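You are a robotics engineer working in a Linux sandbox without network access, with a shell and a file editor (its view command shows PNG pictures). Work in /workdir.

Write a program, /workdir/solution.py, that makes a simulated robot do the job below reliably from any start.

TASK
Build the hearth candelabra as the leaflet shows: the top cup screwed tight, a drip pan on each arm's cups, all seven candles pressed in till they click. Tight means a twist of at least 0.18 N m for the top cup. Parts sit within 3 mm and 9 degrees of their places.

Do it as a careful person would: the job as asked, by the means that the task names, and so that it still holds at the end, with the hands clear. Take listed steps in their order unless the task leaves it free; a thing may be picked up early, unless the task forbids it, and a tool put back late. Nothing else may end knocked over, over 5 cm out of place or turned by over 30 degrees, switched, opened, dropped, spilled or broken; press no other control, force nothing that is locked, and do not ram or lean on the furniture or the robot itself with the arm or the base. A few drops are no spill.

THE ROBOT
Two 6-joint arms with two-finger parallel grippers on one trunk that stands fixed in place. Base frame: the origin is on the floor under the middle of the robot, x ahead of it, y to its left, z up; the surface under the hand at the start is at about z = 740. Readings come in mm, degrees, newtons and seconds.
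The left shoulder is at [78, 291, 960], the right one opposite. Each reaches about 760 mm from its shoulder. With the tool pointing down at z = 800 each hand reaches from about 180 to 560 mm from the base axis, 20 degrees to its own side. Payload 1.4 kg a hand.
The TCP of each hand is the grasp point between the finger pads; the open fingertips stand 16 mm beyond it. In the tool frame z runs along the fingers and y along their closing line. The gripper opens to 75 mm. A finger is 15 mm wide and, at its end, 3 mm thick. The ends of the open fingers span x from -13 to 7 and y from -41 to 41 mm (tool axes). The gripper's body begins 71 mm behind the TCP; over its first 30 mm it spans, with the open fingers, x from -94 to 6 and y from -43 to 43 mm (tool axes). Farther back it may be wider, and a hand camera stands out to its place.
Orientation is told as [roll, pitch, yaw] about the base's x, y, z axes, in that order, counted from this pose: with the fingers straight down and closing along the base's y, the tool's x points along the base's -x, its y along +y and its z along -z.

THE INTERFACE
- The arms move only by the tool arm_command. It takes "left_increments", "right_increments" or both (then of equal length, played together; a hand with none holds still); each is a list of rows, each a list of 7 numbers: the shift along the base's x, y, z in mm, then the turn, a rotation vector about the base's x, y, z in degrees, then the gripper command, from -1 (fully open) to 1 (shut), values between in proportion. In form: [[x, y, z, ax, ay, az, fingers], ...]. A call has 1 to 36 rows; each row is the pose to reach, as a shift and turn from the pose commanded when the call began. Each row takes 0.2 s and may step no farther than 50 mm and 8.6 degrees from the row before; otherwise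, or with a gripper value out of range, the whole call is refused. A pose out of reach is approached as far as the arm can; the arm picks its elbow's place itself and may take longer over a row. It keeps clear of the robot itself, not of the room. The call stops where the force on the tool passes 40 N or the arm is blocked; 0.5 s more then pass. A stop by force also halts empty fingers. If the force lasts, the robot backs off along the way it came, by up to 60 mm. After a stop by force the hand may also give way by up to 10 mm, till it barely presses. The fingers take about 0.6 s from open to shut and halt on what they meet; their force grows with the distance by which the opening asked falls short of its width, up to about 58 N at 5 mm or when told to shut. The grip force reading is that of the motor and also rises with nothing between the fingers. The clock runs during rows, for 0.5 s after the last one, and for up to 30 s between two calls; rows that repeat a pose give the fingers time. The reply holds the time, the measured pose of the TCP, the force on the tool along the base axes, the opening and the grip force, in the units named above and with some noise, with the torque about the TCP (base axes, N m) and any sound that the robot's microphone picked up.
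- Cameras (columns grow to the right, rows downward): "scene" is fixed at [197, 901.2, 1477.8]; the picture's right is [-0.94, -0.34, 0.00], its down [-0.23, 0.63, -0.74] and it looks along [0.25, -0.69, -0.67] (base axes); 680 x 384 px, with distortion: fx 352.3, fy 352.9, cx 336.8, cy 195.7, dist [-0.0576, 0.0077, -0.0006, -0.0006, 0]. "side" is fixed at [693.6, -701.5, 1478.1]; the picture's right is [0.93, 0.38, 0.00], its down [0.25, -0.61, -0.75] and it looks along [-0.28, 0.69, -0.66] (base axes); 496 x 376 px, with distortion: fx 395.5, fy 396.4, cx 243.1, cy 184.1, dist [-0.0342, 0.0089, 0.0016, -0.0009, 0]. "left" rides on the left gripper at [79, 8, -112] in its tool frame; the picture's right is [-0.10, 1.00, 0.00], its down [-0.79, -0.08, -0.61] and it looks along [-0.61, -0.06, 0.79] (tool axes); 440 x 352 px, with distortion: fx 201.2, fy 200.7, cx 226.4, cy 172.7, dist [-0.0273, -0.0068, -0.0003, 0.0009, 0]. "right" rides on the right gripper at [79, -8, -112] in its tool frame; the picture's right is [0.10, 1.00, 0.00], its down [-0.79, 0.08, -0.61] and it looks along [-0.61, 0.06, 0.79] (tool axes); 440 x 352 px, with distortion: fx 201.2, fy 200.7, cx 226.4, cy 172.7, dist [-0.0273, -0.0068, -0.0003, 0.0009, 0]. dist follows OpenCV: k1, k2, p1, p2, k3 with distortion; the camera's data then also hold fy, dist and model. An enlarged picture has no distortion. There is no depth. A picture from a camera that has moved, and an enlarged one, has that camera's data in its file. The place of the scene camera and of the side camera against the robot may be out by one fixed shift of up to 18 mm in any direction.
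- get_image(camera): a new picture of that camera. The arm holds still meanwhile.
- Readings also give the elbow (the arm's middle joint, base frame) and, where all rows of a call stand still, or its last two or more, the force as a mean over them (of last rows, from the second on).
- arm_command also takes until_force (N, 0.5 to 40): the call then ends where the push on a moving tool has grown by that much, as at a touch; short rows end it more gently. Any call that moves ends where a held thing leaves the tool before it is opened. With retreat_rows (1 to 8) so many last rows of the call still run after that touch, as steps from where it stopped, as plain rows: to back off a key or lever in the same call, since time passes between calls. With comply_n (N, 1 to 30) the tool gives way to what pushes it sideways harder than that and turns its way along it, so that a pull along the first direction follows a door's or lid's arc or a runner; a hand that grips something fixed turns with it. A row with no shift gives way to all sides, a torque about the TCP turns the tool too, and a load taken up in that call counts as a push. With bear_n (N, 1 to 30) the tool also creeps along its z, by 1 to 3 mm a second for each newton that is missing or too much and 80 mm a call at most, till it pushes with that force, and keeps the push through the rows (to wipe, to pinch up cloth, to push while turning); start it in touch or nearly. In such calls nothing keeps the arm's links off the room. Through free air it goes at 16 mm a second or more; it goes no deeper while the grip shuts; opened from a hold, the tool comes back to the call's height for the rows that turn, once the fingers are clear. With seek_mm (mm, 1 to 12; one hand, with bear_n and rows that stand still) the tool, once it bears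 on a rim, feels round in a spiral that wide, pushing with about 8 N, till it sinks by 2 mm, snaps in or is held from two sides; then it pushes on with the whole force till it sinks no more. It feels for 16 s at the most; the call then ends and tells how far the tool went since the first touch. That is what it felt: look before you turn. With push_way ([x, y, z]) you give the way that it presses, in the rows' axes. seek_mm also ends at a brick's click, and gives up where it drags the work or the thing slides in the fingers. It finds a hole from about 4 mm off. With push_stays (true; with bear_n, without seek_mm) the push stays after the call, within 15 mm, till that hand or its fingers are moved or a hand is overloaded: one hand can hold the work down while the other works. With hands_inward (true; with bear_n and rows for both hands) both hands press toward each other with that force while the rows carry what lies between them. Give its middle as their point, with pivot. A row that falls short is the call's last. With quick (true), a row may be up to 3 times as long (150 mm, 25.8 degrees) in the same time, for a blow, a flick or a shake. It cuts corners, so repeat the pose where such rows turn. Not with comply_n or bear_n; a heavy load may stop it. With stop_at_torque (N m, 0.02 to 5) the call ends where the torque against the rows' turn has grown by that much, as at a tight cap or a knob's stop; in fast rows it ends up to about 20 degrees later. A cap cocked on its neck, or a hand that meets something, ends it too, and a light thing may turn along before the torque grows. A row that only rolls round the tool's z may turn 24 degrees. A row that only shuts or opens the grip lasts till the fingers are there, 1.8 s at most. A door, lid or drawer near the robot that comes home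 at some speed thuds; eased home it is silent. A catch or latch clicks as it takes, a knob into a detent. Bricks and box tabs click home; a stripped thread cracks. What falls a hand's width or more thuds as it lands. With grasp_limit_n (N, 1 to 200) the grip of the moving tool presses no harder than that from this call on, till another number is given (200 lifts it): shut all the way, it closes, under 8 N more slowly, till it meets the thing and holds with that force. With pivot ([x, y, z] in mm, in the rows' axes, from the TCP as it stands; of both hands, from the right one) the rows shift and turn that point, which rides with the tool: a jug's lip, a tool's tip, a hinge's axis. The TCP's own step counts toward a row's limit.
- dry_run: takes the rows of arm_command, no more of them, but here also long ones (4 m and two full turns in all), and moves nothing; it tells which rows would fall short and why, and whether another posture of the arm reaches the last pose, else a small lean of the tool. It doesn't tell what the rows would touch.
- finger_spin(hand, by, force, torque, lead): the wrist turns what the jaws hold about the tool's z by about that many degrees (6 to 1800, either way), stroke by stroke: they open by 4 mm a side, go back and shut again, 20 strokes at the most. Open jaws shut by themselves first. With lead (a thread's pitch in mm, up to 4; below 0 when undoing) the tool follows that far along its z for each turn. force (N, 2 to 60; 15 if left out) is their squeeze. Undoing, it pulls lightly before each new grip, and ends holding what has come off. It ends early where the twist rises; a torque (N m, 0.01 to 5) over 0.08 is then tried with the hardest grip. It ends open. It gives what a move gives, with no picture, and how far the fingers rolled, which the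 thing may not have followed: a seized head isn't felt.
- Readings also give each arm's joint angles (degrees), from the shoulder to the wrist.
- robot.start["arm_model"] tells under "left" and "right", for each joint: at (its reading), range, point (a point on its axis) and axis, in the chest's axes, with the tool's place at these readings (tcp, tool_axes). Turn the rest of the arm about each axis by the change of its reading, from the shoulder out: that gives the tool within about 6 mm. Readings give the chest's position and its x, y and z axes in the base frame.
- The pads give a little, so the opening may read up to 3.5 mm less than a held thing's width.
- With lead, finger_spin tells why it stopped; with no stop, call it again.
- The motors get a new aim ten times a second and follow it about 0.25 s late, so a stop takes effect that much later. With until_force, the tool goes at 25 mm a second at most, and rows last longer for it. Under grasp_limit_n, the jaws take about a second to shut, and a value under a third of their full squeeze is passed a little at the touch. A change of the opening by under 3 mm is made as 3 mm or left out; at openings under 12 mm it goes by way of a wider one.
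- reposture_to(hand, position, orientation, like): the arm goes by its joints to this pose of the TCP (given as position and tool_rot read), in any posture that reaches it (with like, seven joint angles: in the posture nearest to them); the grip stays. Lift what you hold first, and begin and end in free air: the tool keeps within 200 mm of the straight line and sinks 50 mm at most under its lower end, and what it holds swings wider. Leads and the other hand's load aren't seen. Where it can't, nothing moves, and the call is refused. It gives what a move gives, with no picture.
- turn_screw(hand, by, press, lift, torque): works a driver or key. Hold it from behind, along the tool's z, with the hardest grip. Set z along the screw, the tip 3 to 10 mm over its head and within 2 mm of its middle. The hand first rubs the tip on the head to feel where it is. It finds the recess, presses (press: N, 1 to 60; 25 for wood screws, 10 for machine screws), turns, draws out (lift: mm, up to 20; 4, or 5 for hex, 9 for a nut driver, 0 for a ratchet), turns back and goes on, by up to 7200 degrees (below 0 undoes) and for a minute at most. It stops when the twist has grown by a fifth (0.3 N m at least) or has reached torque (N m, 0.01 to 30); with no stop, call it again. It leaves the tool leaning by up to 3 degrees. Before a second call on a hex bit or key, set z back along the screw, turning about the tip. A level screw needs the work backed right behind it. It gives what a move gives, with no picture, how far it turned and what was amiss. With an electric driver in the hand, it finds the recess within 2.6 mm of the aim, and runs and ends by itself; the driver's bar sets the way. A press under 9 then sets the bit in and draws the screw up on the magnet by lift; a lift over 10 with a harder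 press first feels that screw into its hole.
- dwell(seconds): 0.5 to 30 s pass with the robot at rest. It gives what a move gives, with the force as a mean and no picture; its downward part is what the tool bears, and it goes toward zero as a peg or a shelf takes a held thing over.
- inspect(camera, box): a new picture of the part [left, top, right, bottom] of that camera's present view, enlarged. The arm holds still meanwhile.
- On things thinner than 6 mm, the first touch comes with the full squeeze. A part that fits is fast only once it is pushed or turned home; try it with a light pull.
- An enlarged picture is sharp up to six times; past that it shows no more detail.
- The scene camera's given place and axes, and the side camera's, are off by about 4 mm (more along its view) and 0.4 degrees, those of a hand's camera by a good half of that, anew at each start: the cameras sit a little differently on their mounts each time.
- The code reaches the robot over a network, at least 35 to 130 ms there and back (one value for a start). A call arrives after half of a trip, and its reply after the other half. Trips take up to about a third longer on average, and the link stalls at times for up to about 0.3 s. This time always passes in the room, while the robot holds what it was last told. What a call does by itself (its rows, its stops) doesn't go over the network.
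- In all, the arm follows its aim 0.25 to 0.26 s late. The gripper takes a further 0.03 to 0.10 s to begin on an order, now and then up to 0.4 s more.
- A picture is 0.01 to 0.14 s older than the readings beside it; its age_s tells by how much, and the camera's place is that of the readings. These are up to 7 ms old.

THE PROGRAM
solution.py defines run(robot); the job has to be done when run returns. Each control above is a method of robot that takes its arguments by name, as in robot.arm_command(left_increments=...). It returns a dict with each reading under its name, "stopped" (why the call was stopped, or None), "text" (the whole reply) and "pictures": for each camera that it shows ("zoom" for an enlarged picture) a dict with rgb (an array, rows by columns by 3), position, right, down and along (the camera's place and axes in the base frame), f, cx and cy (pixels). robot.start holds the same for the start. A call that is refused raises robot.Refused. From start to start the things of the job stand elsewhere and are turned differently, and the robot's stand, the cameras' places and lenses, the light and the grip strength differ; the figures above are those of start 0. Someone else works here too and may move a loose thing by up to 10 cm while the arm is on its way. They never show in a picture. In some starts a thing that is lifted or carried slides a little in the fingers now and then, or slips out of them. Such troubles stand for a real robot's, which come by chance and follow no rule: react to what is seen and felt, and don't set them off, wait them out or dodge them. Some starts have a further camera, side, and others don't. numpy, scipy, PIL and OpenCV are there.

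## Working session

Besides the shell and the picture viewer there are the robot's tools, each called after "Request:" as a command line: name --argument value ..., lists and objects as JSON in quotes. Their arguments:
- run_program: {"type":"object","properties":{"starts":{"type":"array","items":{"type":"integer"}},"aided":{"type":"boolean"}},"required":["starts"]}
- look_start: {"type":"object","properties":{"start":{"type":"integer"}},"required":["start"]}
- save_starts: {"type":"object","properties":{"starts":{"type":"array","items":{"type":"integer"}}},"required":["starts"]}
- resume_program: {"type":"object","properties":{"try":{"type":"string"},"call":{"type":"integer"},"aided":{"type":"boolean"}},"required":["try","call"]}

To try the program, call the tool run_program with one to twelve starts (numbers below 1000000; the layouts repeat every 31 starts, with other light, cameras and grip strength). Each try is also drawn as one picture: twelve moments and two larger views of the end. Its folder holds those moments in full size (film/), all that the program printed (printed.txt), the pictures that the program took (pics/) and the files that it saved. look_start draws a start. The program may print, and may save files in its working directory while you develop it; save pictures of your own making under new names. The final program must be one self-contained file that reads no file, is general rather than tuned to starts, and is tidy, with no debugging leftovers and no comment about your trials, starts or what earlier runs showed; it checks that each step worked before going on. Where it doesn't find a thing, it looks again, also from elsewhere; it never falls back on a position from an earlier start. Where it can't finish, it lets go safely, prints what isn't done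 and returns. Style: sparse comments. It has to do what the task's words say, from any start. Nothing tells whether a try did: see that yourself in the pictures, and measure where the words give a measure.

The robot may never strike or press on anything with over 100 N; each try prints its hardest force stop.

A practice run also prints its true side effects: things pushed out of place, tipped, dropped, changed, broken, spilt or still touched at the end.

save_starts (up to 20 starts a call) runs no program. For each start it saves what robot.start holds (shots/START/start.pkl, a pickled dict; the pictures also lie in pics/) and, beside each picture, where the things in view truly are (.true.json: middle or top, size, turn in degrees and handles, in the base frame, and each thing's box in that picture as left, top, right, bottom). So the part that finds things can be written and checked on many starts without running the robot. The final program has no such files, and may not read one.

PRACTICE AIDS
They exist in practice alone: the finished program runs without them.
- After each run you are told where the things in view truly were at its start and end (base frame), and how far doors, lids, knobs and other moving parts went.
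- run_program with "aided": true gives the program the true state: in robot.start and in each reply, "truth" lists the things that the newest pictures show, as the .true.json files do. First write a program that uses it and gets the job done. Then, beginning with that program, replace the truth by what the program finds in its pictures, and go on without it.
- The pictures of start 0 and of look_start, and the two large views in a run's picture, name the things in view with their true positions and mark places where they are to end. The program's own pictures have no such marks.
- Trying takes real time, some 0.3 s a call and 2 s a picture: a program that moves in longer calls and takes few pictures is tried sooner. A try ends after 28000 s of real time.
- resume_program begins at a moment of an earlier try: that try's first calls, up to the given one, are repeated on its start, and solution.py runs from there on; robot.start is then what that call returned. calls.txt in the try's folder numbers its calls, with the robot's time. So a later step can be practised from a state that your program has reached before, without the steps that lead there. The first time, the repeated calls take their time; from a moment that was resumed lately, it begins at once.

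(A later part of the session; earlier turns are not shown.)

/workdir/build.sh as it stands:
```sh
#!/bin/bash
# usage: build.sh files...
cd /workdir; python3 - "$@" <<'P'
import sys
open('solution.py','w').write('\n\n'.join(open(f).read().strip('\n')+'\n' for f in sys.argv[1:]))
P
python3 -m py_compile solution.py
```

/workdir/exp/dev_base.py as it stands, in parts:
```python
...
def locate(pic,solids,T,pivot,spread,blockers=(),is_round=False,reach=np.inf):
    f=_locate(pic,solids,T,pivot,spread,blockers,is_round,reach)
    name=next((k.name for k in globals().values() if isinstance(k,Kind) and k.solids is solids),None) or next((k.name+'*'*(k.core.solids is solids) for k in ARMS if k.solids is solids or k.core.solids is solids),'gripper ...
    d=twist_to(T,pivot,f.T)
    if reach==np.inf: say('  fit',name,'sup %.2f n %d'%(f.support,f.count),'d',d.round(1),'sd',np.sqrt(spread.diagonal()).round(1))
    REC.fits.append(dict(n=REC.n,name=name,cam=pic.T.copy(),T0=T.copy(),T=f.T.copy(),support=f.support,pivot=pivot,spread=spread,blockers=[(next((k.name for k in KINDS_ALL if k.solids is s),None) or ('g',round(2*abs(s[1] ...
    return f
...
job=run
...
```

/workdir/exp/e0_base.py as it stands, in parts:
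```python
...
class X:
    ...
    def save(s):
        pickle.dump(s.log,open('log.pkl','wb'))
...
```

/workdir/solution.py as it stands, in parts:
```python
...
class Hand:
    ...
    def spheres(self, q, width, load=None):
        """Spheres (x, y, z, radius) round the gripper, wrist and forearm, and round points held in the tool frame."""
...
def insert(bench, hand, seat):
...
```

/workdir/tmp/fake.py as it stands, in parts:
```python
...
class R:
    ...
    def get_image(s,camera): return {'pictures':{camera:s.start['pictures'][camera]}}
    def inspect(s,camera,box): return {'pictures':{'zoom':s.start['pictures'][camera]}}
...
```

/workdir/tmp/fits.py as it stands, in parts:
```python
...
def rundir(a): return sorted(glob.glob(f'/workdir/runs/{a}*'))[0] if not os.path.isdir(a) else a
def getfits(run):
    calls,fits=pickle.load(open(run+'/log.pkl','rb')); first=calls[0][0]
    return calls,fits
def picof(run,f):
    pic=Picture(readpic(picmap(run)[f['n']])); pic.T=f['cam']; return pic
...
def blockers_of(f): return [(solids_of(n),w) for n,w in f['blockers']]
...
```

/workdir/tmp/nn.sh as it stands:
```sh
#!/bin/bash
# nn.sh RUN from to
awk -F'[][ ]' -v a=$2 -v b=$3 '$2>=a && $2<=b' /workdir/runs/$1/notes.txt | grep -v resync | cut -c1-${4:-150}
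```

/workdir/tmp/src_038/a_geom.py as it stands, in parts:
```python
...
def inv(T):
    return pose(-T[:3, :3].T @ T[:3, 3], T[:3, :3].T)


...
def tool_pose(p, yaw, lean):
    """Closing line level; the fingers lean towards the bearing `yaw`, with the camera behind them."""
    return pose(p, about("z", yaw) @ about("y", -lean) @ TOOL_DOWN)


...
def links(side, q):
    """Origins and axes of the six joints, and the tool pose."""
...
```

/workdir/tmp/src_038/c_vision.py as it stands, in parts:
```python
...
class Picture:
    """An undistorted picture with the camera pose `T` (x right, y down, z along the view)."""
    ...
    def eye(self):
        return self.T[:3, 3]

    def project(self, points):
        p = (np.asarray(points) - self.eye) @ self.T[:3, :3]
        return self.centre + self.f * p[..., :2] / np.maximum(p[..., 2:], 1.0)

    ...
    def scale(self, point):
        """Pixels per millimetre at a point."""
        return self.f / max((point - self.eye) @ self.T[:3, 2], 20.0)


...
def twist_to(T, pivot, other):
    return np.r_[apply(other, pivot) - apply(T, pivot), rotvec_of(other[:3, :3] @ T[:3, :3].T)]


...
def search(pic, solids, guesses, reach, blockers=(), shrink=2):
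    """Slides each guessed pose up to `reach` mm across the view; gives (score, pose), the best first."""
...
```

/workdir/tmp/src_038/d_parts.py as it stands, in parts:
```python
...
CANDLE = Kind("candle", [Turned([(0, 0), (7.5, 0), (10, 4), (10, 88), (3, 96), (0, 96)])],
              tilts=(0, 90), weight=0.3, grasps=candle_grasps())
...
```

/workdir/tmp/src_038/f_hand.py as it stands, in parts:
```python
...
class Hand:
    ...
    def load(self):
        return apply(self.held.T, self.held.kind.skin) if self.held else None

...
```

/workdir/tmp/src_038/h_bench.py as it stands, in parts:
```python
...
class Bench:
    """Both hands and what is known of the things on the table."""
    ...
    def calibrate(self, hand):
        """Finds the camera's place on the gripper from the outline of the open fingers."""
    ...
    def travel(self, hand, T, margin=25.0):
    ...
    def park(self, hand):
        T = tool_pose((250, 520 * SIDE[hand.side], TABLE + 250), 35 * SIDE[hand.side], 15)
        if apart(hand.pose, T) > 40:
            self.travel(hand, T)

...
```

View /workdir/tmp/a.png

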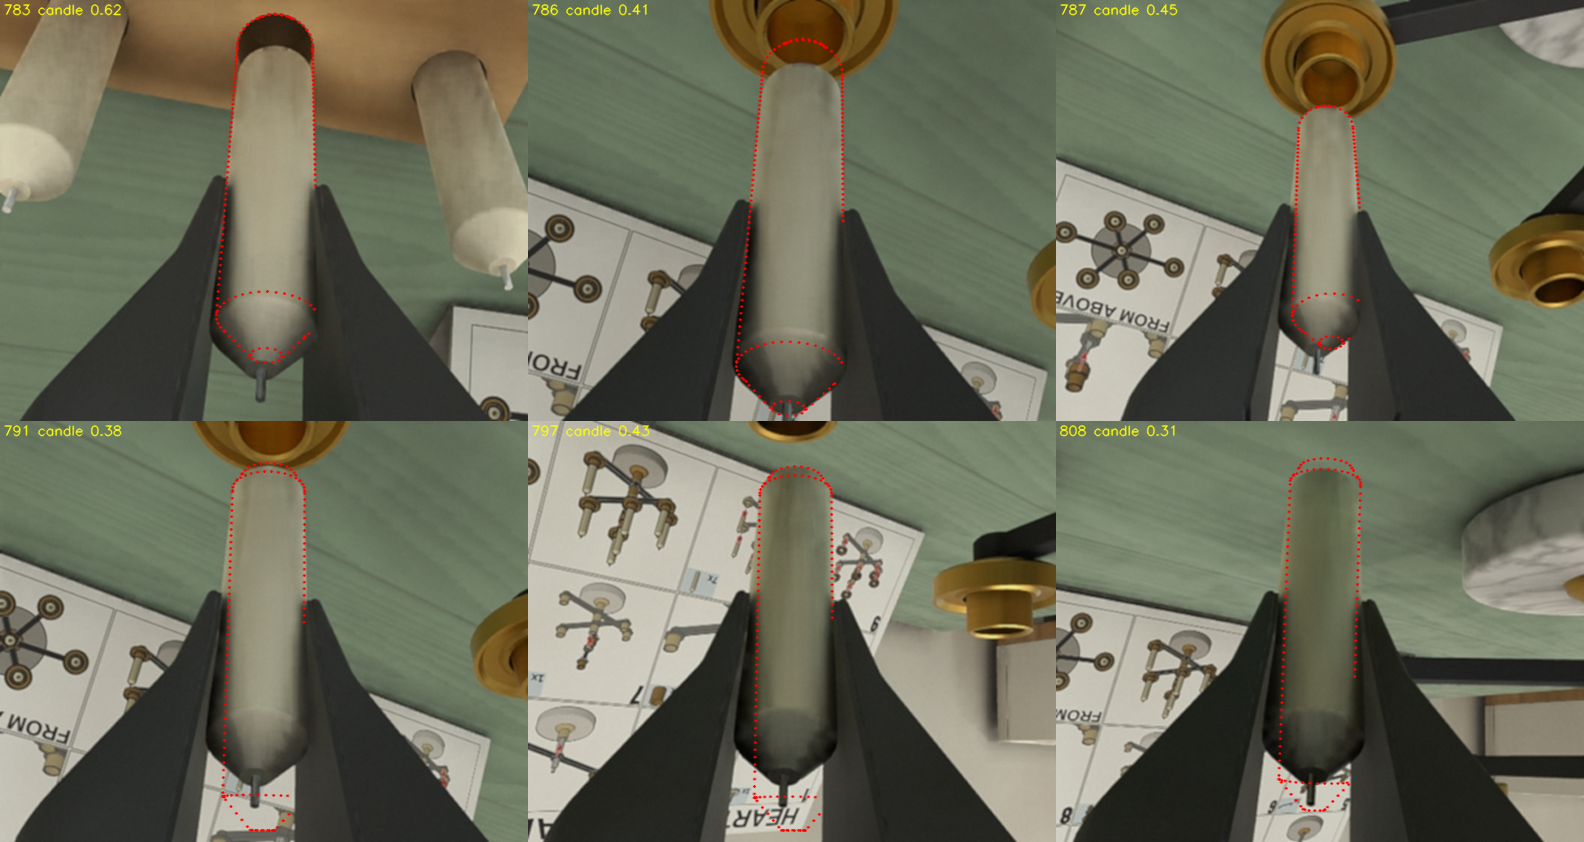

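```bash
cd /workdir/tmp && cat > refit370.py <<'E'
from fits import *
run=rundir('042_start370'); calls,fits=getfits(run); F={f['n']:f for f in fits}
rel=inv(F[783]['cam'])@F[783]['T0']
for n in(786,787,791,797,808):
    f=F[n]; T=f['cam']@rel; R=f['cam'][:3,:3]@F[783]['cam'][:3,:3].T; B=np.kron(np.eye(2),R)
    r=locate(picof(run,f),CANDLE.solids,T,F[783]['pivot'],B@F[783]['spread']@B.T,blockers_of(f),True)
    print(n,'was %.2f now %.2f'%(f['support'],r.support),twist_to(T,F[783]['pivot'],r.T).round(1))
E
python3 refit370.py; cd ..; cat > exp/few.py <<'E'
def main(robot):
    globals()['MOST_STEPS']=5
    job(robot)
E
./build.sh src/*.py exp/dev_base.py exp/few.py; grep -n "CUP" src/d_parts.py src/k_stage.py | cut -c1-170; sed -n '/^class Thing/,/^$/p;/def failures_with/,/^$/p' src/*.py
```

```text
786 was 0.41 now 0.77 [-0.3  0.   0.5  0.5  0.4  0.1]
787 was 0.45 now 0.76 [-0.6 -0.1  0.6  0.6  0.3  0.1]
791 was 0.38 now 0.76 [-0.1  0.2  0.3  0.4  0.6  0.1]
797 was 0.43 now 0.73 [ 1.1  1.1  0.  -0.3  1.   0.3]
808 was 0.31 now 0.63 [ 1.   1.2  0.1 -0.2  1.   0.4]
src/d_parts.py:6:CUP_TOP, CUP_FLOOR = 41.0, 19.0
src/d_parts.py:103:CUP = Kind("top cup", [
src/d_parts.py:104:    Turned([(4.2, 0), (15.2, 0), (15.7, 0.5), (15.7, 16.5), (15.2, 17), (13, 17)] + socket_outline(CUP_TOP)
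src/d_parts.py:106:    tilts=(0, 90, 180), weight=1.3, grasps=with_skews(round_grasps(31, CUP_TOP, 12, 8)))
src/d_parts.py:118:INVENTORY = {RACK: 1, FOOT: 1, **dict.fromkeys(ARMS, 1), CUP: 1, PAN: 6, SLEEVE: 3, CANDLE: 7}
src/k_stage.py:14:    return [*seats, Seat("top cup", CUP, FOOT, 0, z, 0, ROD_TOP, 0.6),
src/k_stage.py:17:            Seat("candle in the top cup", CANDLE, CUP, 0, CUP_FLOOR, 0, CUP_TOP, 1.2)]
class Thing(Frame):
    """A part; `seat` is where it was put in the candelabra, and `home` tells that it sits there as it should.

    def failures_with(self, hand, poses):
        """How often each tool pose has been tried on it, or one much like it."""
        return sum((poses[:, :3, :3] * R).sum((1, 2)) > 2.9 for tried, R in self.tries if tried is hand)
```

Request:
run_program --starts '[1010]' --aided true

```text
start 1010: the program ran to its end; ended at 347 s after 205 calls; force stops 0; side effects: none; picture: runs/043_start1010/film.png
truly, at the start (base frame, mm): candelabra foot middle [537.0, 73.0, 827.0], turned 66.0 degrees; brass sleeve middle [427.0, 434.0, 754.0], turned 33.0 degrees; long iron arm middle [394.0, 380.0, 760.0], turned -1.0 degrees; brass sleeve middle [316.0, 205.0, 754.0], turned -159.0 degrees; medium iron arm middle [514.0, 240.0, 760.0], turned -8.0 degrees; brass sleeve middle [243.0, 107.0, 754.0], turned 24.0 degrees; short iron arm middle [480.0, 565.0, 760.0], turned 14.0 degrees; drip pan middle [279.0, -13.0, 745.0], turned -14.0 degrees; drip pan middle [472.0, -77.0, 745.0], turned -107.0 degrees; drip pan middle [286.0, -239.0, 745.0], turned 124.0 degrees; drip pan middle [401.0, -169.0, 745.0], turned -141.0 degrees; drip pan middle [371.0, -50.0, 745.0], turned -168.0 degrees; drip pan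 middle [270.0, -114.0, 745.0], turned 50.0 degrees; top cup middle [327.0, 85.0, 756.0], turned 14.0 degrees; dinner candle middle [536.0, -164.0, 794.0], turned -95.0 degrees; dinner candle middle [531.0, -216.0, 794.0], turned -95.0 degrees
truly, at the end (base frame, mm): candelabra foot middle [538.0, 72.0, 827.0], turned 66.0 degrees; brass sleeve middle [427.0, 434.0, 754.0], turned 33.0 degrees; long iron arm middle [394.0, 380.0, 760.0], turned -1.0 degrees; brass sleeve middle [316.0, 205.0, 754.0], turned -159.0 degrees; medium iron arm middle [514.0, 240.0, 760.0], turned -8.0 degrees; brass sleeve middle [243.0, 107.0, 754.0], turned 24.0 degrees; short iron arm middle [480.0, 565.0, 760.0], turned 14.0 degrees; drip pan middle [404.0, -294.0, 745.0], turned -73.0 degrees; drip pan middle [472.0, -77.0, 745.0], turned -107.0 degrees; drip pan middle [286.0, -239.0, 745.0], turned 124.0 degrees; drip pan middle [401.0, -169.0, 745.0], turned -141.0 degrees; drip pan middle [386.0, -415.0, 745.0], turned 123.0 degrees; drip pan middle [270.0, -114.0, 745.0], turned 50.0 degrees; top cup middle [328.0, 78.0, 755.0], turned -77.0 degrees; dinner candle middle [536.0, -164.0, 794.0], turned -95.0 degrees; dinner candle middle [531.0, -216.0, 794.0], turned -95.0 degrees
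Stopped: something is in the hand's way. Not done: sleeve 1, long arm, sleeve 2, medium arm, sleeve 3, short arm, top cup, drip pan on the long arm, drip pan on the long arm, drip pan on the medium arm, drip pan on the medium arm, drip pan on the short arm, drip pan on the short arm, candle on the long arm, candle on the long arm, candle on the medium arm, candle on the medium arm, candle on the short arm, candle on the short arm, candle in the top cup.
calls 205 real 312 cpu 61
```

```bash
cd /workdir && tmp/nn.sh 043_start1010 116 205 125 | grep -vE "fit (drip|sleeve|foot|rack|candle)|seed|match" | head -60; python3 - <<'E'
import pickle,numpy as np
calls=pickle.load(open('/workdir/runs/043_start1010/log.pkl','rb'))[0]
for c in calls:
    if 118<=c[0]<=134 and c[1]!='inspect':
        r=c[3]; s='left' if 'left_increments' in c[2] or c[2].get('hand')=='left' else 'right'
        print(c[0],c[1],len(c[2].get(s+'_increments',[])),r['t'],r[s+'_position'],r[s+'_tool_rot'],r[s+'_joint angles'],r['text'].split('\n')[0][:90])
E
```

```text
[116 182s]     fingers r 68.00 w 68.20
[117 184s]     slide r [ 380. -420.  799.] err [ 1.8 -0.4 -2.  -0.1  0.  -0. ] F [ 1. -0. -0.]
[118 184s] MOVE top cup [324.56  82.61 755.7 ] to [300.   540.   744.19] left -5.20 3.36
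[120 190s]     travel r [ 250. -520.  990.] err [ 2.9 -0.8  3.5 -0.3 -0.6 -0.1] F [ 2. -1.  2.]
[122 197s]     travel l [321.  82. 802.] err [11.7  8.5 12.5 -0.6 -1.4  1.9] F [-2.  2.  1.]
[123 197s]   fit top cup sup 0.60 n 495 d [-2.5 -1.4  2.1 -0.1  0.4 -0.1] sd [3.2 2.8 1.6 0.4 0.4 1.6]
[124 197s]   fit top cup sup 0.62 n 256 d [-2.8 -1.6  0.9 -0.2  1.  -0.4] sd [12.4 12.8  5.2  8.   8.  10.1]
[125 200s]     slide l [320.  81. 794.] err [11.6  8.3 13.  -0.7 -1.6  2.3] F [-1.  2.  1.]
[127 208s]     settle l [320.  81. 794.] err [ 7.3  3.5 10.6 -0.5 -0.9  1. ] F [1. 1. 2.]
[128 211s]     slide l [320.  81. 762.] err [25.1 -9.4 18.1 -3.1 -6.3  0.3] F [-1.  0.  3.]
[128 211s] TROUBLE something is in the hand's way 
[129 212s]     fingers l 47.00 w 47.10
[130 214s]     slide l [320.  86. 809.] err [ -2.7   1.8 -10.7   0.6   0.8   0.2] F [ 0.  1. -1.]
[132 218s]     travel l [318.  88. 888.] err [ 0.9 -0.4 -6.   0.1  0.2  0.1] F [ 1. -2. -0.]
[133 219s]     fingers l 75 w 75.00
[135 219s]   fit top cup sup 0.63 n 366 d [ 0.7 -5.2  0.4 -0.1  0.4 -0.6] sd [5.1 4.6 3.1 0.5 0.6 1.2]
[140 219s] SITES [(3.5, array([320.,  20.]), 60), (3.6, array([335.,  40.]), 60), (3.7, array([320.,  40.]), 60)]
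[140 219s] MOVE top cup [325.64  77.07 755.7 ] to [300.   540.   744.19] left -6.82 4.00
[142 228s]     travel l [321.  76. 803.] err [ 3.9 -2.4  1.9 -0.7 -1.1 -0.1] F [ 1. -0.  1.]
[143 228s]   fit top cup sup 0.60 n 414 d [-0.1  0.1 -0.5 -0.   0.2 -0.1] sd [2.6 2.5 1.4 0.3 0.4 1.6]
[144 228s]   fit top cup sup 0.63 n 244 d [-0.2  0.  -0.8 -0.1  0.3  0.2] sd [12.3 12.7  5.1  8.   8.  10.1]
[145 230s]     slide l [321.  76. 795.] err [ 4.  -2.   5.5 -0.7 -1.3  0. ] F [-1. -0.  1.]
[147 238s]     settle l [321.  76. 795.] err [-0.3  0.4  2.  -0.1 -0.   0.1] F [-2.  2.  0.]
[148 241s]     slide l [321.  76. 763.] err [11.2 -6.6 17.5 -1.4 -2.8 -0.2] F [-2.  1.  3.]
[150 249s]     settle l [321.  76. 763.] err [ 8.5 -4.4 16.9 -1.2 -2.6 -0.1] F [-3.  2.  3.]
[150 249s] TROUBLE something is in the hand's way 
[151 250s]     fingers l 47.00 w 47.10
[152 253s]     slide l [330.  72. 819.] err [ 0.5 -0.4 -6.5  0.1  0.1 -0. ] F [ 1.  0. -1.]
[154 253s]   fit top cup sup 0.61 n 374 d [ 0.  -0.1  0.  -0.   0.2  0.2] sd [4.8 4.5 3.1 0.5 0.6 1.1]
[158 253s] SITES [(3.5, array([320.,  20.]), 60), (3.6, array([335.,  40.]), 60), (3.7, array([320.,  40.]), 60)]
[158 253s] MOVE top cup [325.79  76.88 755.66] to [300.   540.   744.19] left -7.84 4.00
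[160 261s]     travel l [321.  76. 803.] err [-0.3 -0.2 -1.1 -0.  -0.1 -0.2] F [-0. -0. -1.]
[161 261s]   fit top cup sup 0.62 n 427 d [-0.2 -0.1 -1.  -0.1  0.3 -0.1] sd [2.2 2.2 0.9 0.2 0.2 1.5]
[162 263s]     slide l [322.  76. 795.] err [ 1.8 -0.2  5.9 -0.3 -0.7 -0.1] F [-1.  1.  1.]
[164 271s]     settle l [322.  76. 795.] err [-1.4  0.1  3.1 -0.   0.1 -0. ] F [-1.  1. -1.]
[165 273s] STOP arm_command stopped in row 7 (left hand): the arm was blocked (forearm on something outside); the commanded p
[165 273s] TROUBLE the left arm was stopped: stopped in row 7 (left hand): the arm was blocked (forearm on something outside)
[166 274s]     fingers l 47.00 w 47.10
[167 276s]     slide l [321.  76. 828.] err [ 1.3 -0.2 -9.5  0.1  0.1  0. ] F [ 1. -1. -0.]
[169 276s]   fit top cup sup 0.63 n 366 d [ 0.1  0.6  0.3 -0.   0.1  0.1] sd [4.8 4.4 3.1 0.5 0.6 1.1]
[172 276s] SITES [(3.5, array([320.,  20.]), 60), (3.6, array([335.,  40.]), 60), (3.7, array([320.,  40.]), 60)]
[172 276s] MOVE top cup [325.85  76.97 755.62] to [300.   540.   744.19] left -8.85 4.00
[174 285s]     travel l [321.  76. 803.] err [-0.  -0.4 -0.8 -0.3 -0.5  0. ] F [-3.  1.  0.]
[175 285s]   fit top cup sup 0.62 n 437 d [-0.2  0.3 -0.5 -0.1  0.3  0.1] sd [2.4 2.2 1.1 0.2 0.3 1.5]
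[176 285s]   fit top cup sup 0.64 n 255 d [-0.2  0.3 -0.7 -0.1  0.3  0.1] sd [12.3 12.7  5.   8.   8.  10.1]
[177 287s]     slide l [322.  76. 795.] err [ 2.7 -1.8  5.8 -0.4 -0.8 -0.1] F [-3.  1.  1.]
[179 295s]     settle l [322.  76. 795.] err [-0.2  0.1  0.5 -0.2 -0.2 -0. ] F [-3.  1.  1.]
[180 298s]     slide l [322.  76. 763.] err [12.2 -6.8 17.4 -1.6 -3.1 -0.1] F [-1.  1.  2.]
[180 298s] TROUBLE something is in the hand's way 
[181 299s]     fingers l 47.00 w 47.10
[182 301s]     slide l [309.  83. 808.] err [-1.5 -0.3 -8.6  0.3  0.6  0.1] F [-0.  0. -1.]
[184 304s]     travel l [308.  83. 890.] err [ 1.8 -1.5 -4.1  0.2  0.1 -0.1] F [ 2. -2. -0.]
[185 306s]     fingers l 75 w 75.00
[187 306s]   fit top cup sup 0.60 n 389 d [-0.1 -0.  -0.6 -0.   0.  -0. ] sd [5.1 4.6 3.2 0.5 0.6 1.1]
[192 306s] SITES [(3.5, array([320.,  20.]), 60), (3.6, array([335.,  40.]), 60), (3.7, array([320.,  40.]), 60)]
[192 306s] MOVE top cup [325.8   76.95 755.6 ] to [300.   540.   744.19] left -9.84 4.00
[194 315s]     travel l [321.  76. 803.] err [ 3.1 -1.7  1.9 -0.7 -1.2 -0.1] F [-2.  0.  1.]
[195 315s]   fit top cup sup 0.62 n 414 d [-0.1 -0.1 -0.8 -0.   0.1 -0. ] sd [2.6 2.3 1.4 0.2 0.4 1.5]
[196 317s]     slide l [321.  76. 795.] err [ 4.1 -1.4  5.6 -0.7 -1.2 -0.1] F [ 0. -0.  1.]
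[198 325s]     settle l [321.  76. 795.] err [-1.   0.5  4.5  0.2  0.3 -0. ] F [-2.  1.  1.]
119 arm_command 18 189.3 [259.3, -524.5, 997.7] [1.9, -18.1, -38.5] [-49.8, -0.5, 0.0, 100.7, 62.4, 84.7, -10.8] t: 189.3
120 reposture_to 0 190.1 [259.2, -524.5, 997.7] [1.9, -18.1, -38.5] [-49.8, -0.5, 0.0, 100.7, 62.4, 84.7, -10.8] t: 190.1
121 arm_command 30 196.6 [333.6, 92.7, 816.8] [-3.3, 34.8, 11.9] [23.2, 57.3, 0.0, 72.1, 78.5, 68.0, 30.5] t: 196.6
122 reposture_to 0 197.4 [333.6, 92.7, 816.8] [-3.3, 34.8, 11.9] [23.2, 57.3, 0.0, 72.1, 78.5, 68.0, 30.5] t: 197.4
125 arm_command 7 199.8 [331.5, 91.3, 810.8] [-3.5, 34.9, 12.0] [23.3, 57.6, 0.0, 73.2, 77.0, 67.7, 30.8] t: 199.8
126 arm_command 17 203.7 [329.5, 90.0, 809.7] [-3.2, 35.3, 11.6] [23.7, 58.0, 0.0, 72.8, 77.5, 67.7, 30.7] t: 203.7
127 arm_command 17 207.7 [327.4, 86.5, 808.3] [-3.1, 35.5, 11.0] [24.4, 58.5, 0.0, 72.3, 77.7, 67.7, 30.6] t: 207.7
128 arm_command 14 211.0 [345.1, 73.7, 783.4] [-7.1, 30.5, 8.1] [25.1, 60.6, 0.0, 71.0, 70.9, 67.7, 30.7] t: 211.0
129 arm_command 3 212.2 [345.0, 73.8, 783.4] [-7.1, 30.6, 8.1] [25.1, 60.6, 0.0, 71.0, 70.9, 67.7, 30.7] t: 212.2
130 arm_command 8 214.4 [317.7, 89.8, 801.0] [-6.2, 31.3, 8.7] [24.7, 52.8, 0.0, 82.6, 68.2, 68.0, 30.5] t: 214.4
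131 arm_command 10 217.0 [319.3, 89.8, 884.7] [-6.1, 31.5, 8.9] [24.6, 44.9, 0.0, 76.4, 82.5, 68.0, 30.5] t: 217.0
132 reposture_to 0 217.8 [319.3, 89.8, 884.7] [-6.1, 31.5, 8.9] [24.6, 45.0, 0.0, 76.4, 82.5, 68.0, 30.5] t: 217.8
133 arm_command 3 219.1 [319.3, 89.8, 884.7] [-6.1, 31.5, 8.9] [24.6, 45.0, 0.0, 76.4, 82.5, 68.0, 30.5] t: 219.1Traceback (most recent call last):
  File "<stdin>", line 6, in <module>
KeyError: 't'
```

```bash
cd /workdir && ls runs/043_start1010/film; sed -n '/^def links/,/^$/p' src/a_geom.py; grep -nE "^(CHAIN|JOINT|AXES|ORIG|LINK)" -A3 src/a_geom.py | head -24; sed -n '/^def gripper_spheres/,/^$/p' src/*.py; python3 - <<'E'
import pickle,numpy as np,sys
sys.path.insert(0,'/workdir/tmp')
np.set_printoptions(precision=0,suppress=True,linewidth=150)
g={'__name__':'sol'}; exec(compile(open('/workdir/solution.py').read(),'solution.py','exec'),g)
calls=pickle.load(open('/workdir/runs/043_start1010/log.pkl','rb'))[0]; C={c[0]:c for c in calls}
print(C[165][3]['text'][-420:])
for n in(122,127,128,148,150,165,180):
    r=C[n][3]; q=g['joints_for']('left',g['reading'](r,'left')); o,a,T=g['links']('left',q)
    print(n,q,'elbow',r['left_elbow'],'J4',o[3],'J5',o[4],'ax5',(a[4]*100),'J6',o[5],'tcp',T[:3,3])
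E
```

```text
00_0s.png
01_16s.png
02_36s.png
03_57s.png
04_79s.png
05_108s.png
06_141s.png
07_171s.png
08_208s.png
09_249s.png
10_295s.png
11_347s.png
def links(side, q):
    """Origins and axes of the six joints, and the tool pose."""
    q1, q2, q3, q4, q5, q6 = np.moveaxis(q, -1, 0)
    R1 = about("z", q1)
    p2 = shoulder(side) + 20 * R1[..., 0]
    p3 = p2 + R1 @ about("y", q2) @ vec(0, 0, UPPER_ARM)
    p4 = p3 + R1 @ about("y", q2 + q3 - 90) @ vec(245, 0, 60)
    R4 = R1 @ about("y", q2 + q3 + q4 - 180)
    p5 = p4 - WRIST_LINK * R4[..., 2]
    R5 = R4 @ about("x", q5)
    R = R5 @ about("z", q6) @ TOOL_DOWN
    origins = np.stack([p2 - 20 * R1[..., 0], p2, p3, p4, p5, p5], -2)
    axes = np.stack([R1[..., 2], R1[..., 1], R1[..., 1], R1[..., 1], R4[..., 0], R5[..., 2]], -2)
    return origins, axes, pose(p5 + R @ WRIST_TO_TCP, R)

109:JOINT_RANGE = np.array([[-148, 148], [-88, 118], [26, 175], [-88, 88], [-88, 88], [-118, 118]], float)
110-UPPER_ARM, FOREARM, FOREARM_RISE = 264.0, math.hypot(245, 60), math.degrees(math.atan2(60, 245))
111-WRIST_LINK, WRIST_TO_TCP = 74.0, vec(44.0, 0.0, 166.3)
112-
def gripper_spheres(side, width):
    """Centres (tool frame) and radii of spheres that cover the gripper with some room to spare."""
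    balls = []
    for z in (16, 9, 2, -6, -14, -24, -34, -44, -54, -66):
        back, inner, outer = (np.interp(-z, -FINGER[:, 0], FINGER[:, k]) for k in (1, 2, 3))
        for x in np.linspace(back, 6, int((6 - back) / 11) + 2):
            balls += [(x, s * (width / 2 + y), z, max(0, -z / 25)) for s in (-1, 1) for y in (inner, outer)]
    balls += [(x, y, -81, 14) for x in np.linspace(-85, -3, 7) for y in np.linspace(-36, 36, 6)]
    balls += [(-85, 0, -98, 22), (84, 8 * SIDE[side], -120, 21)] + [(-44, 0, z, 35) for z in range(-100, -170, -20)]
    balls += [(x, 8 * SIDE[side], -122, 10) for x in range(-10, 75, 10)]
    return np.array(balls, float)

 62.3, 84.7, -10.9]
right_elbow: [71.1, -313.0, 1224.0]
left joints allow a turn about the tool's z of: [150.0, -80.0]
the left forearm leant on something, up to 31 N
chest position: [-0.5, 0.2, 960.0]
chest axes: [[1.0, 0.0, 0.0003], [0.0, 1.0, -0.0001], [-0.0003, 0.0001, 1.0]]
stops so far: 1
stopped in row 7 (left hand): the arm was blocked (forearm on something outside); the commanded pose is now the measured one
122 [-23.16  57.24  72.22  78.4  -21.99  30.57] elbow [283.1, 205.0, 1103.1] J4 [491.49 115.46 993.44] J5 [459.7  129.06 928.02] ax5 [ 81.29 -34.76 -46.73] J6 [459.7  129.06 928.02] tcp [333.6  92.7 816.8]
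127 [-24.4   58.5   72.38  77.62 -22.33  30.66] elbow [282.7, 199.1, 1097.9] J4 [487.66 105.98 982.97] J5 [455.5  120.56 917.94] ax5 [ 80.03 -36.31 -47.71] J6 [455.5  120.56 917.94] tcp [327.4  86.5 808.3]
128 [-25.12  60.61  71.02  70.84 -22.29  30.68] elbow [286.0, 194.0, 1088.9] J4 [488.26  99.19 971.64] J5 [462.66 111.19 903.26] ax5 [ 83.67 -39.23 -38.22] J6 [462.66 111.19 903.26] tcp [345.1  73.7 783.4]
148 [-27.19  58.02  75.13  68.78 -19.83  33.11] elbow [277.2, 189.0, 1100.1] J4 [472.48  88.14 976.02] J5 [447.89 100.77 907.38] ax5 [ 82.51 -42.38 -37.36] J6 [447.89 100.77 907.38] tcp [332.1  71.4 783.6]
150 [-27.11  57.53  76.34  68.25 -19.73  33.08] elbow [276.1, 189.0, 1102.0] J4 [470.27  89.93 975.15] J5 [445.46 102.64 906.61] ax5 [ 82.45 -42.22 -37.67] J6 [445.46 102.64 906.61] tcp [329.4  73.6 783. ]
165 [-27.08  57.15  76.56  70.99 -19.97  33.15] elbow [274.9, 190.2, 1103.1] J4 [469.87  90.44 977.27] J5 [442.34 104.51 910.04] ax5 [ 80.89 -41.36 -41.78] J6 [442.34 104.51 910.04] tcp [321.3  77.2 790.9]
180 [-26.95  57.93  75.16  68.59 -20.01  33.16] elbow [277.1, 188.9, 1099.9] J4 [473.28  89.9  976.6 ] J5 [448.91 102.29 907.83] ax5 [ 82.83 -42.11 -36.95] J6 [448.91 102.29 907.83] tcp [333.6  71.7 783.9]
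```

View /workdir/runs/043_start1010/film.png

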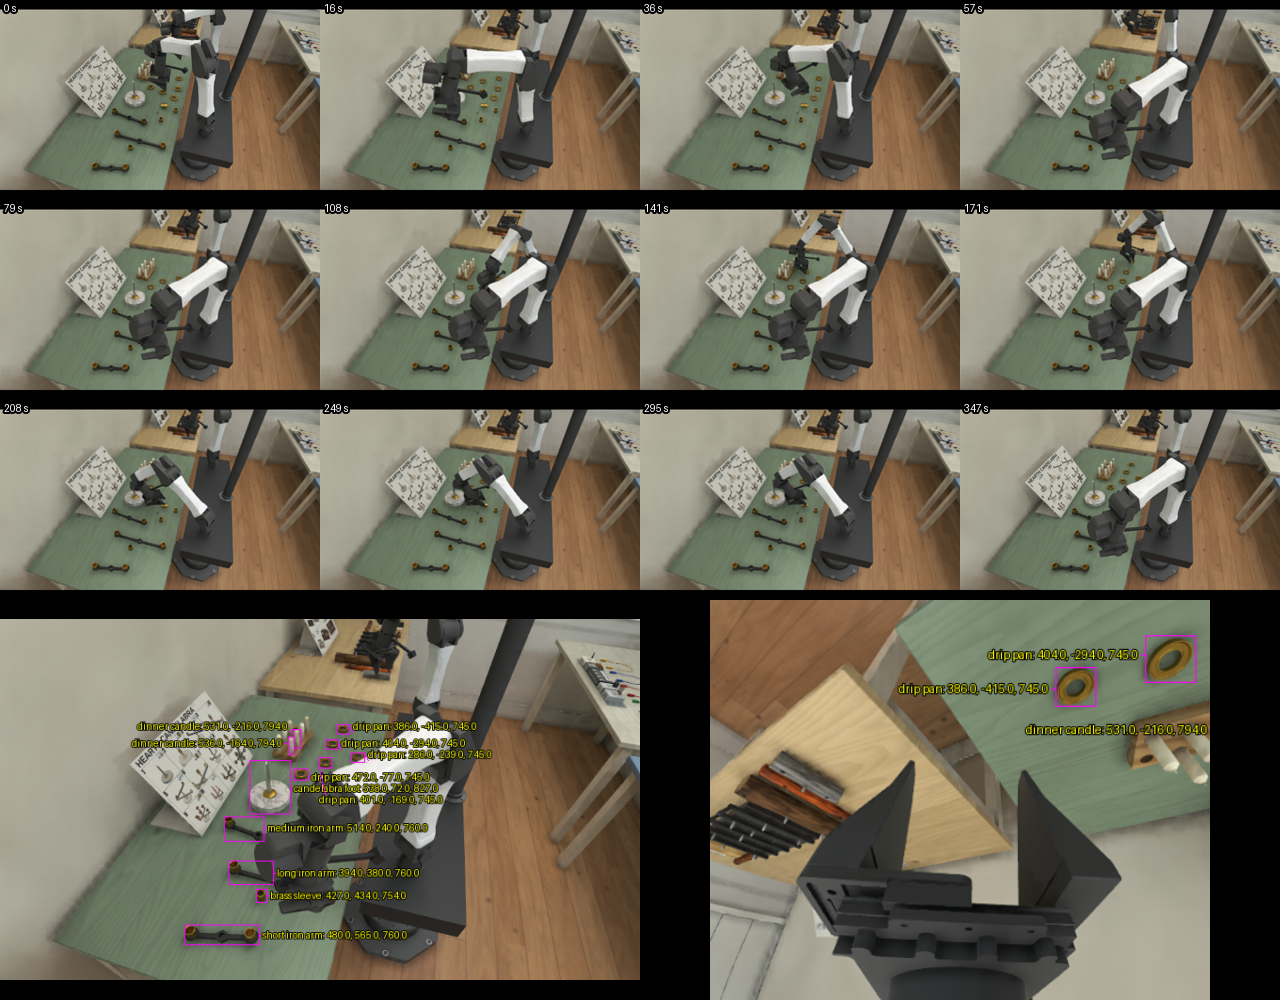

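```bash
cd /workdir
cat > tmp/texts.py <<'E'
import pickle,glob,re,sys,collections
seen=collections.defaultdict(list)
for pat in sys.argv[1:]:
  for d in sorted(glob.glob(f'/workdir/runs/{pat}_*')):
    try: calls=pickle.load(open(d+'/log.pkl','rb'))[0]
    except Exception: continue
    for c in calls:
        for l in c[3].get('text','').split('\n'):
            if re.search('leant|blocked|bump|touch|struck|hit|itself|thud|crack',l): seen[re.sub(r'[-\d.]+','#',l)[:110]].append((d.split('/')[-1].replace('start',''),c[0],*re.findall(r'(\d+) N',l)))
for k,v in seen.items(): print(len(v),k,v[:30])
E
python3 tmp/texts.py 029 031 036 037 038 040 042 043
cat > exp/wrist.py <<'E'
def main(robot):
    b=Bench(robot); L,Rt=b.hands
    for h in b.hands: b.calibrate(h)
    out=[]
    def shots(h,viewers):
        for cam in viewers:
            o=links(h.side,h.q)[0]; P=(o[3]+o[4])/2+25*links(h.side,h.q)[1][4]
            pic=Picture(robot.get_image(camera=cam)['pictures'][cam]); u=pic.project(P); s=130*pic.scale(P); H,W=pic.rgb.shape[:2] if hasattr(pic,'rgb') else np.shape(robot.start['pictures'][cam]['rgb'])[:2]
            box=[max(u[0]-s*1.2,0),max(u[1]-s,0),min(u[0]+s*1.2,W-1),min(u[1]+s,H-1)]
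            out.append((h.side,h.q.copy(),robot.inspect(camera=cam,box=[float(v) for v in box])['pictures']['zoom']))
    b.park(Rt); shots(Rt,['side'])
    b.travel(L,tool_pose((420,230,1000),-8,0)); shots(L,['scene','side'])
    b.park(L); shots(L,['scene'])
    b.travel(Rt,tool_pose((420,-230,1000),8,0)); shots(Rt,['side'])
    b.travel(Rt,tool_pose((330,-230,900),8,-30)); shots(Rt,['side'])
    pickle.dump(out,open('wrist.pkl','wb'))
E
./build.sh src/*.py exp/dev_base.py exp/wrist.py
```

```text
2 heard: thud [('029_68', 323), ('036_313', 453)]
66 the left forearm leant on something, up to # N [('029_80', 125, '10'), ('029_80', 126, '8'), ('029_80', 128, '23'), ('029_80', 129, '18'), ('029_80', 130, '22'), ('029_80', 131, '11'), ('029_80', 132, '10'), ('029_80', 133, '13'), ('029_80', 134, '11'), ('029_80', 136, '12'), ('029_80', 137, '12'), ('029_80', 138, '12'), ('029_80', 144, '11'), ('029_80', 145, '13'), ('029_80', 146, '12'), ('037_328', 118, '10'), ('037_328', 119, '8'), ('037_328', 122, '21'), ('037_328', 123, '23'), ('037_328', 124, '13'), ('037_328', 125, '11'), ('037_328', 126, '11'), ('037_328', 139, '12'), ('037_328', 140, '14'), ('037_328', 141, '14'), ('037_328', 142, '14'), ('037_328', 143, '13'), ('037_328', 154, '12'), ('037_328', 155, '14'), ('037_328', 156, '17')]
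1 stopped in row # (left hand): the arm was blocked (forearm on something outside); the commanded pose is now th [('043_1010', 165)]
```

Request:
run_program --starts '[0]' --aided true

```text
start 0: the program ran to its end; ended at 7 s after 6 calls; force stops 0; side effects: none; picture: runs/044_start0/film.png
truly, at the start (base frame, mm): candelabra foot middle [483.0, 116.0, 827.0], turned 91.0 degrees; brass sleeve middle [242.0, 247.0, 754.0], turned 20.0 degrees; long iron arm middle [515.0, 433.0, 760.0], turned 0.0 degrees; brass sleeve middle [450.0, 263.0, 754.0], turned 71.0 degrees; medium iron arm middle [473.0, 339.0, 760.0], turned 1.0 degrees; brass sleeve middle [359.0, 53.0, 754.0], turned 158.0 degrees; short iron arm middle [344.0, 578.0, 760.0], turned 23.0 degrees; drip pan middle [281.0, 10.0, 745.0], turned 154.0 degrees; drip pan middle [430.0, -53.0, 745.0], turned 163.0 degrees; drip pan middle [343.0, -252.0, 745.0], turned 151.0 degrees; drip pan middle [391.0, 239.0, 745.0], turned 92.0 degrees; drip pan middle [356.0, -400.0, 745.0], turned 13.0 degrees; drip pan middle [542.0, -8.0, 745.0], turned -50.0 degrees; top cup middle [325.0, 203.0, 756.0], turned -78.0 degrees; dinner candle middle [490.0, -135.0, 794.0], turned -94.0 degrees; dinner candle middle [486.0, -187.0, 794.0], turned -94.0 degrees
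truly, at the end (base frame, mm): candelabra foot middle [483.0, 116.0, 827.0], turned 91.0 degrees; brass sleeve middle [242.0, 247.0, 754.0], turned 20.0 degrees; long iron arm middle [515.0, 433.0, 760.0], turned 0.0 degrees; brass sleeve middle [450.0, 263.0, 754.0], turned 71.0 degrees; medium iron arm middle [473.0, 339.0, 760.0], turned 1.0 degrees; brass sleeve middle [359.0, 53.0, 754.0], turned 158.0 degrees; short iron arm middle [344.0, 578.0, 760.0], turned 23.0 degrees; drip pan middle [281.0, 10.0, 745.0], turned 154.0 degrees; drip pan middle [430.0, -53.0, 745.0], turned 163.0 degrees; drip pan middle [343.0, -252.0, 745.0], turned 151.0 degrees; drip pan middle [391.0, 239.0, 745.0], turned 92.0 degrees; drip pan middle [356.0, -400.0, 745.0], turned 13.0 degrees; drip pan middle [542.0, -8.0, 745.0], turned -50.0 degrees; top cup middle [325.0, 203.0, 756.0], turned -78.0 degrees; dinner candle middle [490.0, -135.0, 794.0], turned -94.0 degrees; dinner candle middle [486.0, -187.0, 794.0], turned -94.0 degrees
[6 7s] Traceback (most recent call last):
  File "solution.py", line 2422, in run
    try: main(REC)
         ~~~~^^^^^
  File "solution.py", line 2458, in main
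    b.travel(L,tool_pose((420,230,1000),-8,0)); shots(L,['scene','side'])
    ~~~~~~~~^^^^^^^^^^^^^^^^^^^^^^^^^^^^^^^^^^
  File "solution.py", line 2438, in g
    r=f(s,*a,**k)
  File "solution.py", line 1250, in travel
    raise Trouble("a pose is out of reach")
<run_path>.Trouble: a pose is out of reach

calls 6 real 6 cpu 0
```

```bash
cd /workdir && sed -i 's/(420,230,1000),-8,0/(400,230,965),-8,10/; s/(420,-230,1000),8,0/(400,-230,965),8,10/; s/(330,-230,900),8,-30/(300,-260,880),8,-20/' exp/wrist.py && ./build.sh src/*.py exp/dev_base.py exp/wrist.py
cat > tmp/wristshow.py <<'E'
import pickle,glob,sys,numpy as np,cv2
from PIL import Image
g={'__name__':'sol'}; exec(compile(open('/workdir/solution.py').read(),'solution.py','exec'),g)
out=pickle.load(open(sorted(glob.glob('/workdir/runs/*/wrist.pkl'))[-1],'rb'))
class R: start=pickle.load(open('/workdir/shots/0/start.pkl','rb'))
b=g['Bench'](R); S=Image.new('RGB',(1500,840))
for i,(side,q,d) in enumerate(out):
    h=next(h for h in b.hands if h.side==side); pic=g['Picture'](d); im=np.ascontiguousarray(np.array(d['rgb'],np.uint8)); im=(255*(im/255.)**.6).astype(np.uint8); m=np.zeros(im.shape[:2],np.uint8)
    for s in h.spheres(q,75):
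        if s[3]>20: cv2.circle(m,tuple(int(v) for v in pic.project(s[:3])),int(s[3]*pic.scale(s[:3])),1,-1)
    cv2.drawContours(im,cv2.findContours(m,cv2.RETR_LIST,cv2.CHAIN_APPROX_NONE)[0],-1,(255,0,0),1)
    o,a,T=h.links(q); up=(o[3]-o[4])/74
    for u in(0,40,80):
        for v in(0,37,74): cv2.circle(im,tuple(int(x) for x in pic.project(o[4]+u*a[4]+v*up)),2,(0,255,0),-1)
    t=Image.fromarray(im); t.thumbnail((500,420)); S.paste(t,(i%3*500,i//3*420))
S.save('/workdir/tmp/a.png')
E
```

```text
(no output)
```

Request:
run_program --starts '[0]' --aided true

```text
start 0: the program ran to its end; ended at 28 s after 24 calls; force stops 0; side effects: none; picture: runs/045_start0/film.png
truly, at the start (base frame, mm): candelabra foot middle [483.0, 116.0, 827.0], turned 91.0 degrees; brass sleeve middle [242.0, 247.0, 754.0], turned 20.0 degrees; long iron arm middle [515.0, 433.0, 760.0], turned 0.0 degrees; brass sleeve middle [450.0, 263.0, 754.0], turned 71.0 degrees; medium iron arm middle [473.0, 339.0, 760.0], turned 1.0 degrees; brass sleeve middle [359.0, 53.0, 754.0], turned 158.0 degrees; short iron arm middle [344.0, 578.0, 760.0], turned 23.0 degrees; drip pan middle [281.0, 10.0, 745.0], turned 154.0 degrees; drip pan middle [430.0, -53.0, 745.0], turned 163.0 degrees; drip pan middle [343.0, -252.0, 745.0], turned 151.0 degrees; drip pan middle [391.0, 239.0, 745.0], turned 92.0 degrees; drip pan middle [356.0, -400.0, 745.0], turned 13.0 degrees; drip pan middle [542.0, -8.0, 745.0], turned -50.0 degrees; top cup middle [325.0, 203.0, 756.0], turned -78.0 degrees; dinner candle middle [490.0, -135.0, 794.0], turned -94.0 degrees; dinner candle middle [486.0, -187.0, 794.0], turned -94.0 degrees
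truly, at the end (base frame, mm): candelabra foot middle [483.0, 116.0, 827.0], turned 91.0 degrees; brass sleeve middle [242.0, 247.0, 754.0], turned 20.0 degrees; long iron arm middle [515.0, 433.0, 760.0], turned 0.0 degrees; brass sleeve middle [450.0, 263.0, 754.0], turned 71.0 degrees; medium iron arm middle [473.0, 339.0, 760.0], turned 1.0 degrees; brass sleeve middle [359.0, 53.0, 754.0], turned 158.0 degrees; short iron arm middle [344.0, 578.0, 760.0], turned 23.0 degrees; drip pan middle [281.0, 10.0, 745.0], turned 154.0 degrees; drip pan middle [430.0, -53.0, 745.0], turned 163.0 degrees; drip pan middle [343.0, -252.0, 745.0], turned 151.0 degrees; drip pan middle [391.0, 239.0, 745.0], turned 92.0 degrees; drip pan middle [356.0, -400.0, 745.0], turned 13.0 degrees; drip pan middle [542.0, -8.0, 745.0], turned -50.0 degrees; top cup middle [325.0, 203.0, 756.0], turned -78.0 degrees; dinner candle middle [490.0, -135.0, 794.0], turned -94.0 degrees; dinner candle middle [486.0, -187.0, 794.0], turned -94.0 degrees
calls 24 real 21 cpu 0
```

```bash
cd /workdir && python3 tmp/wristshow.py
```

```text
(no output)
```

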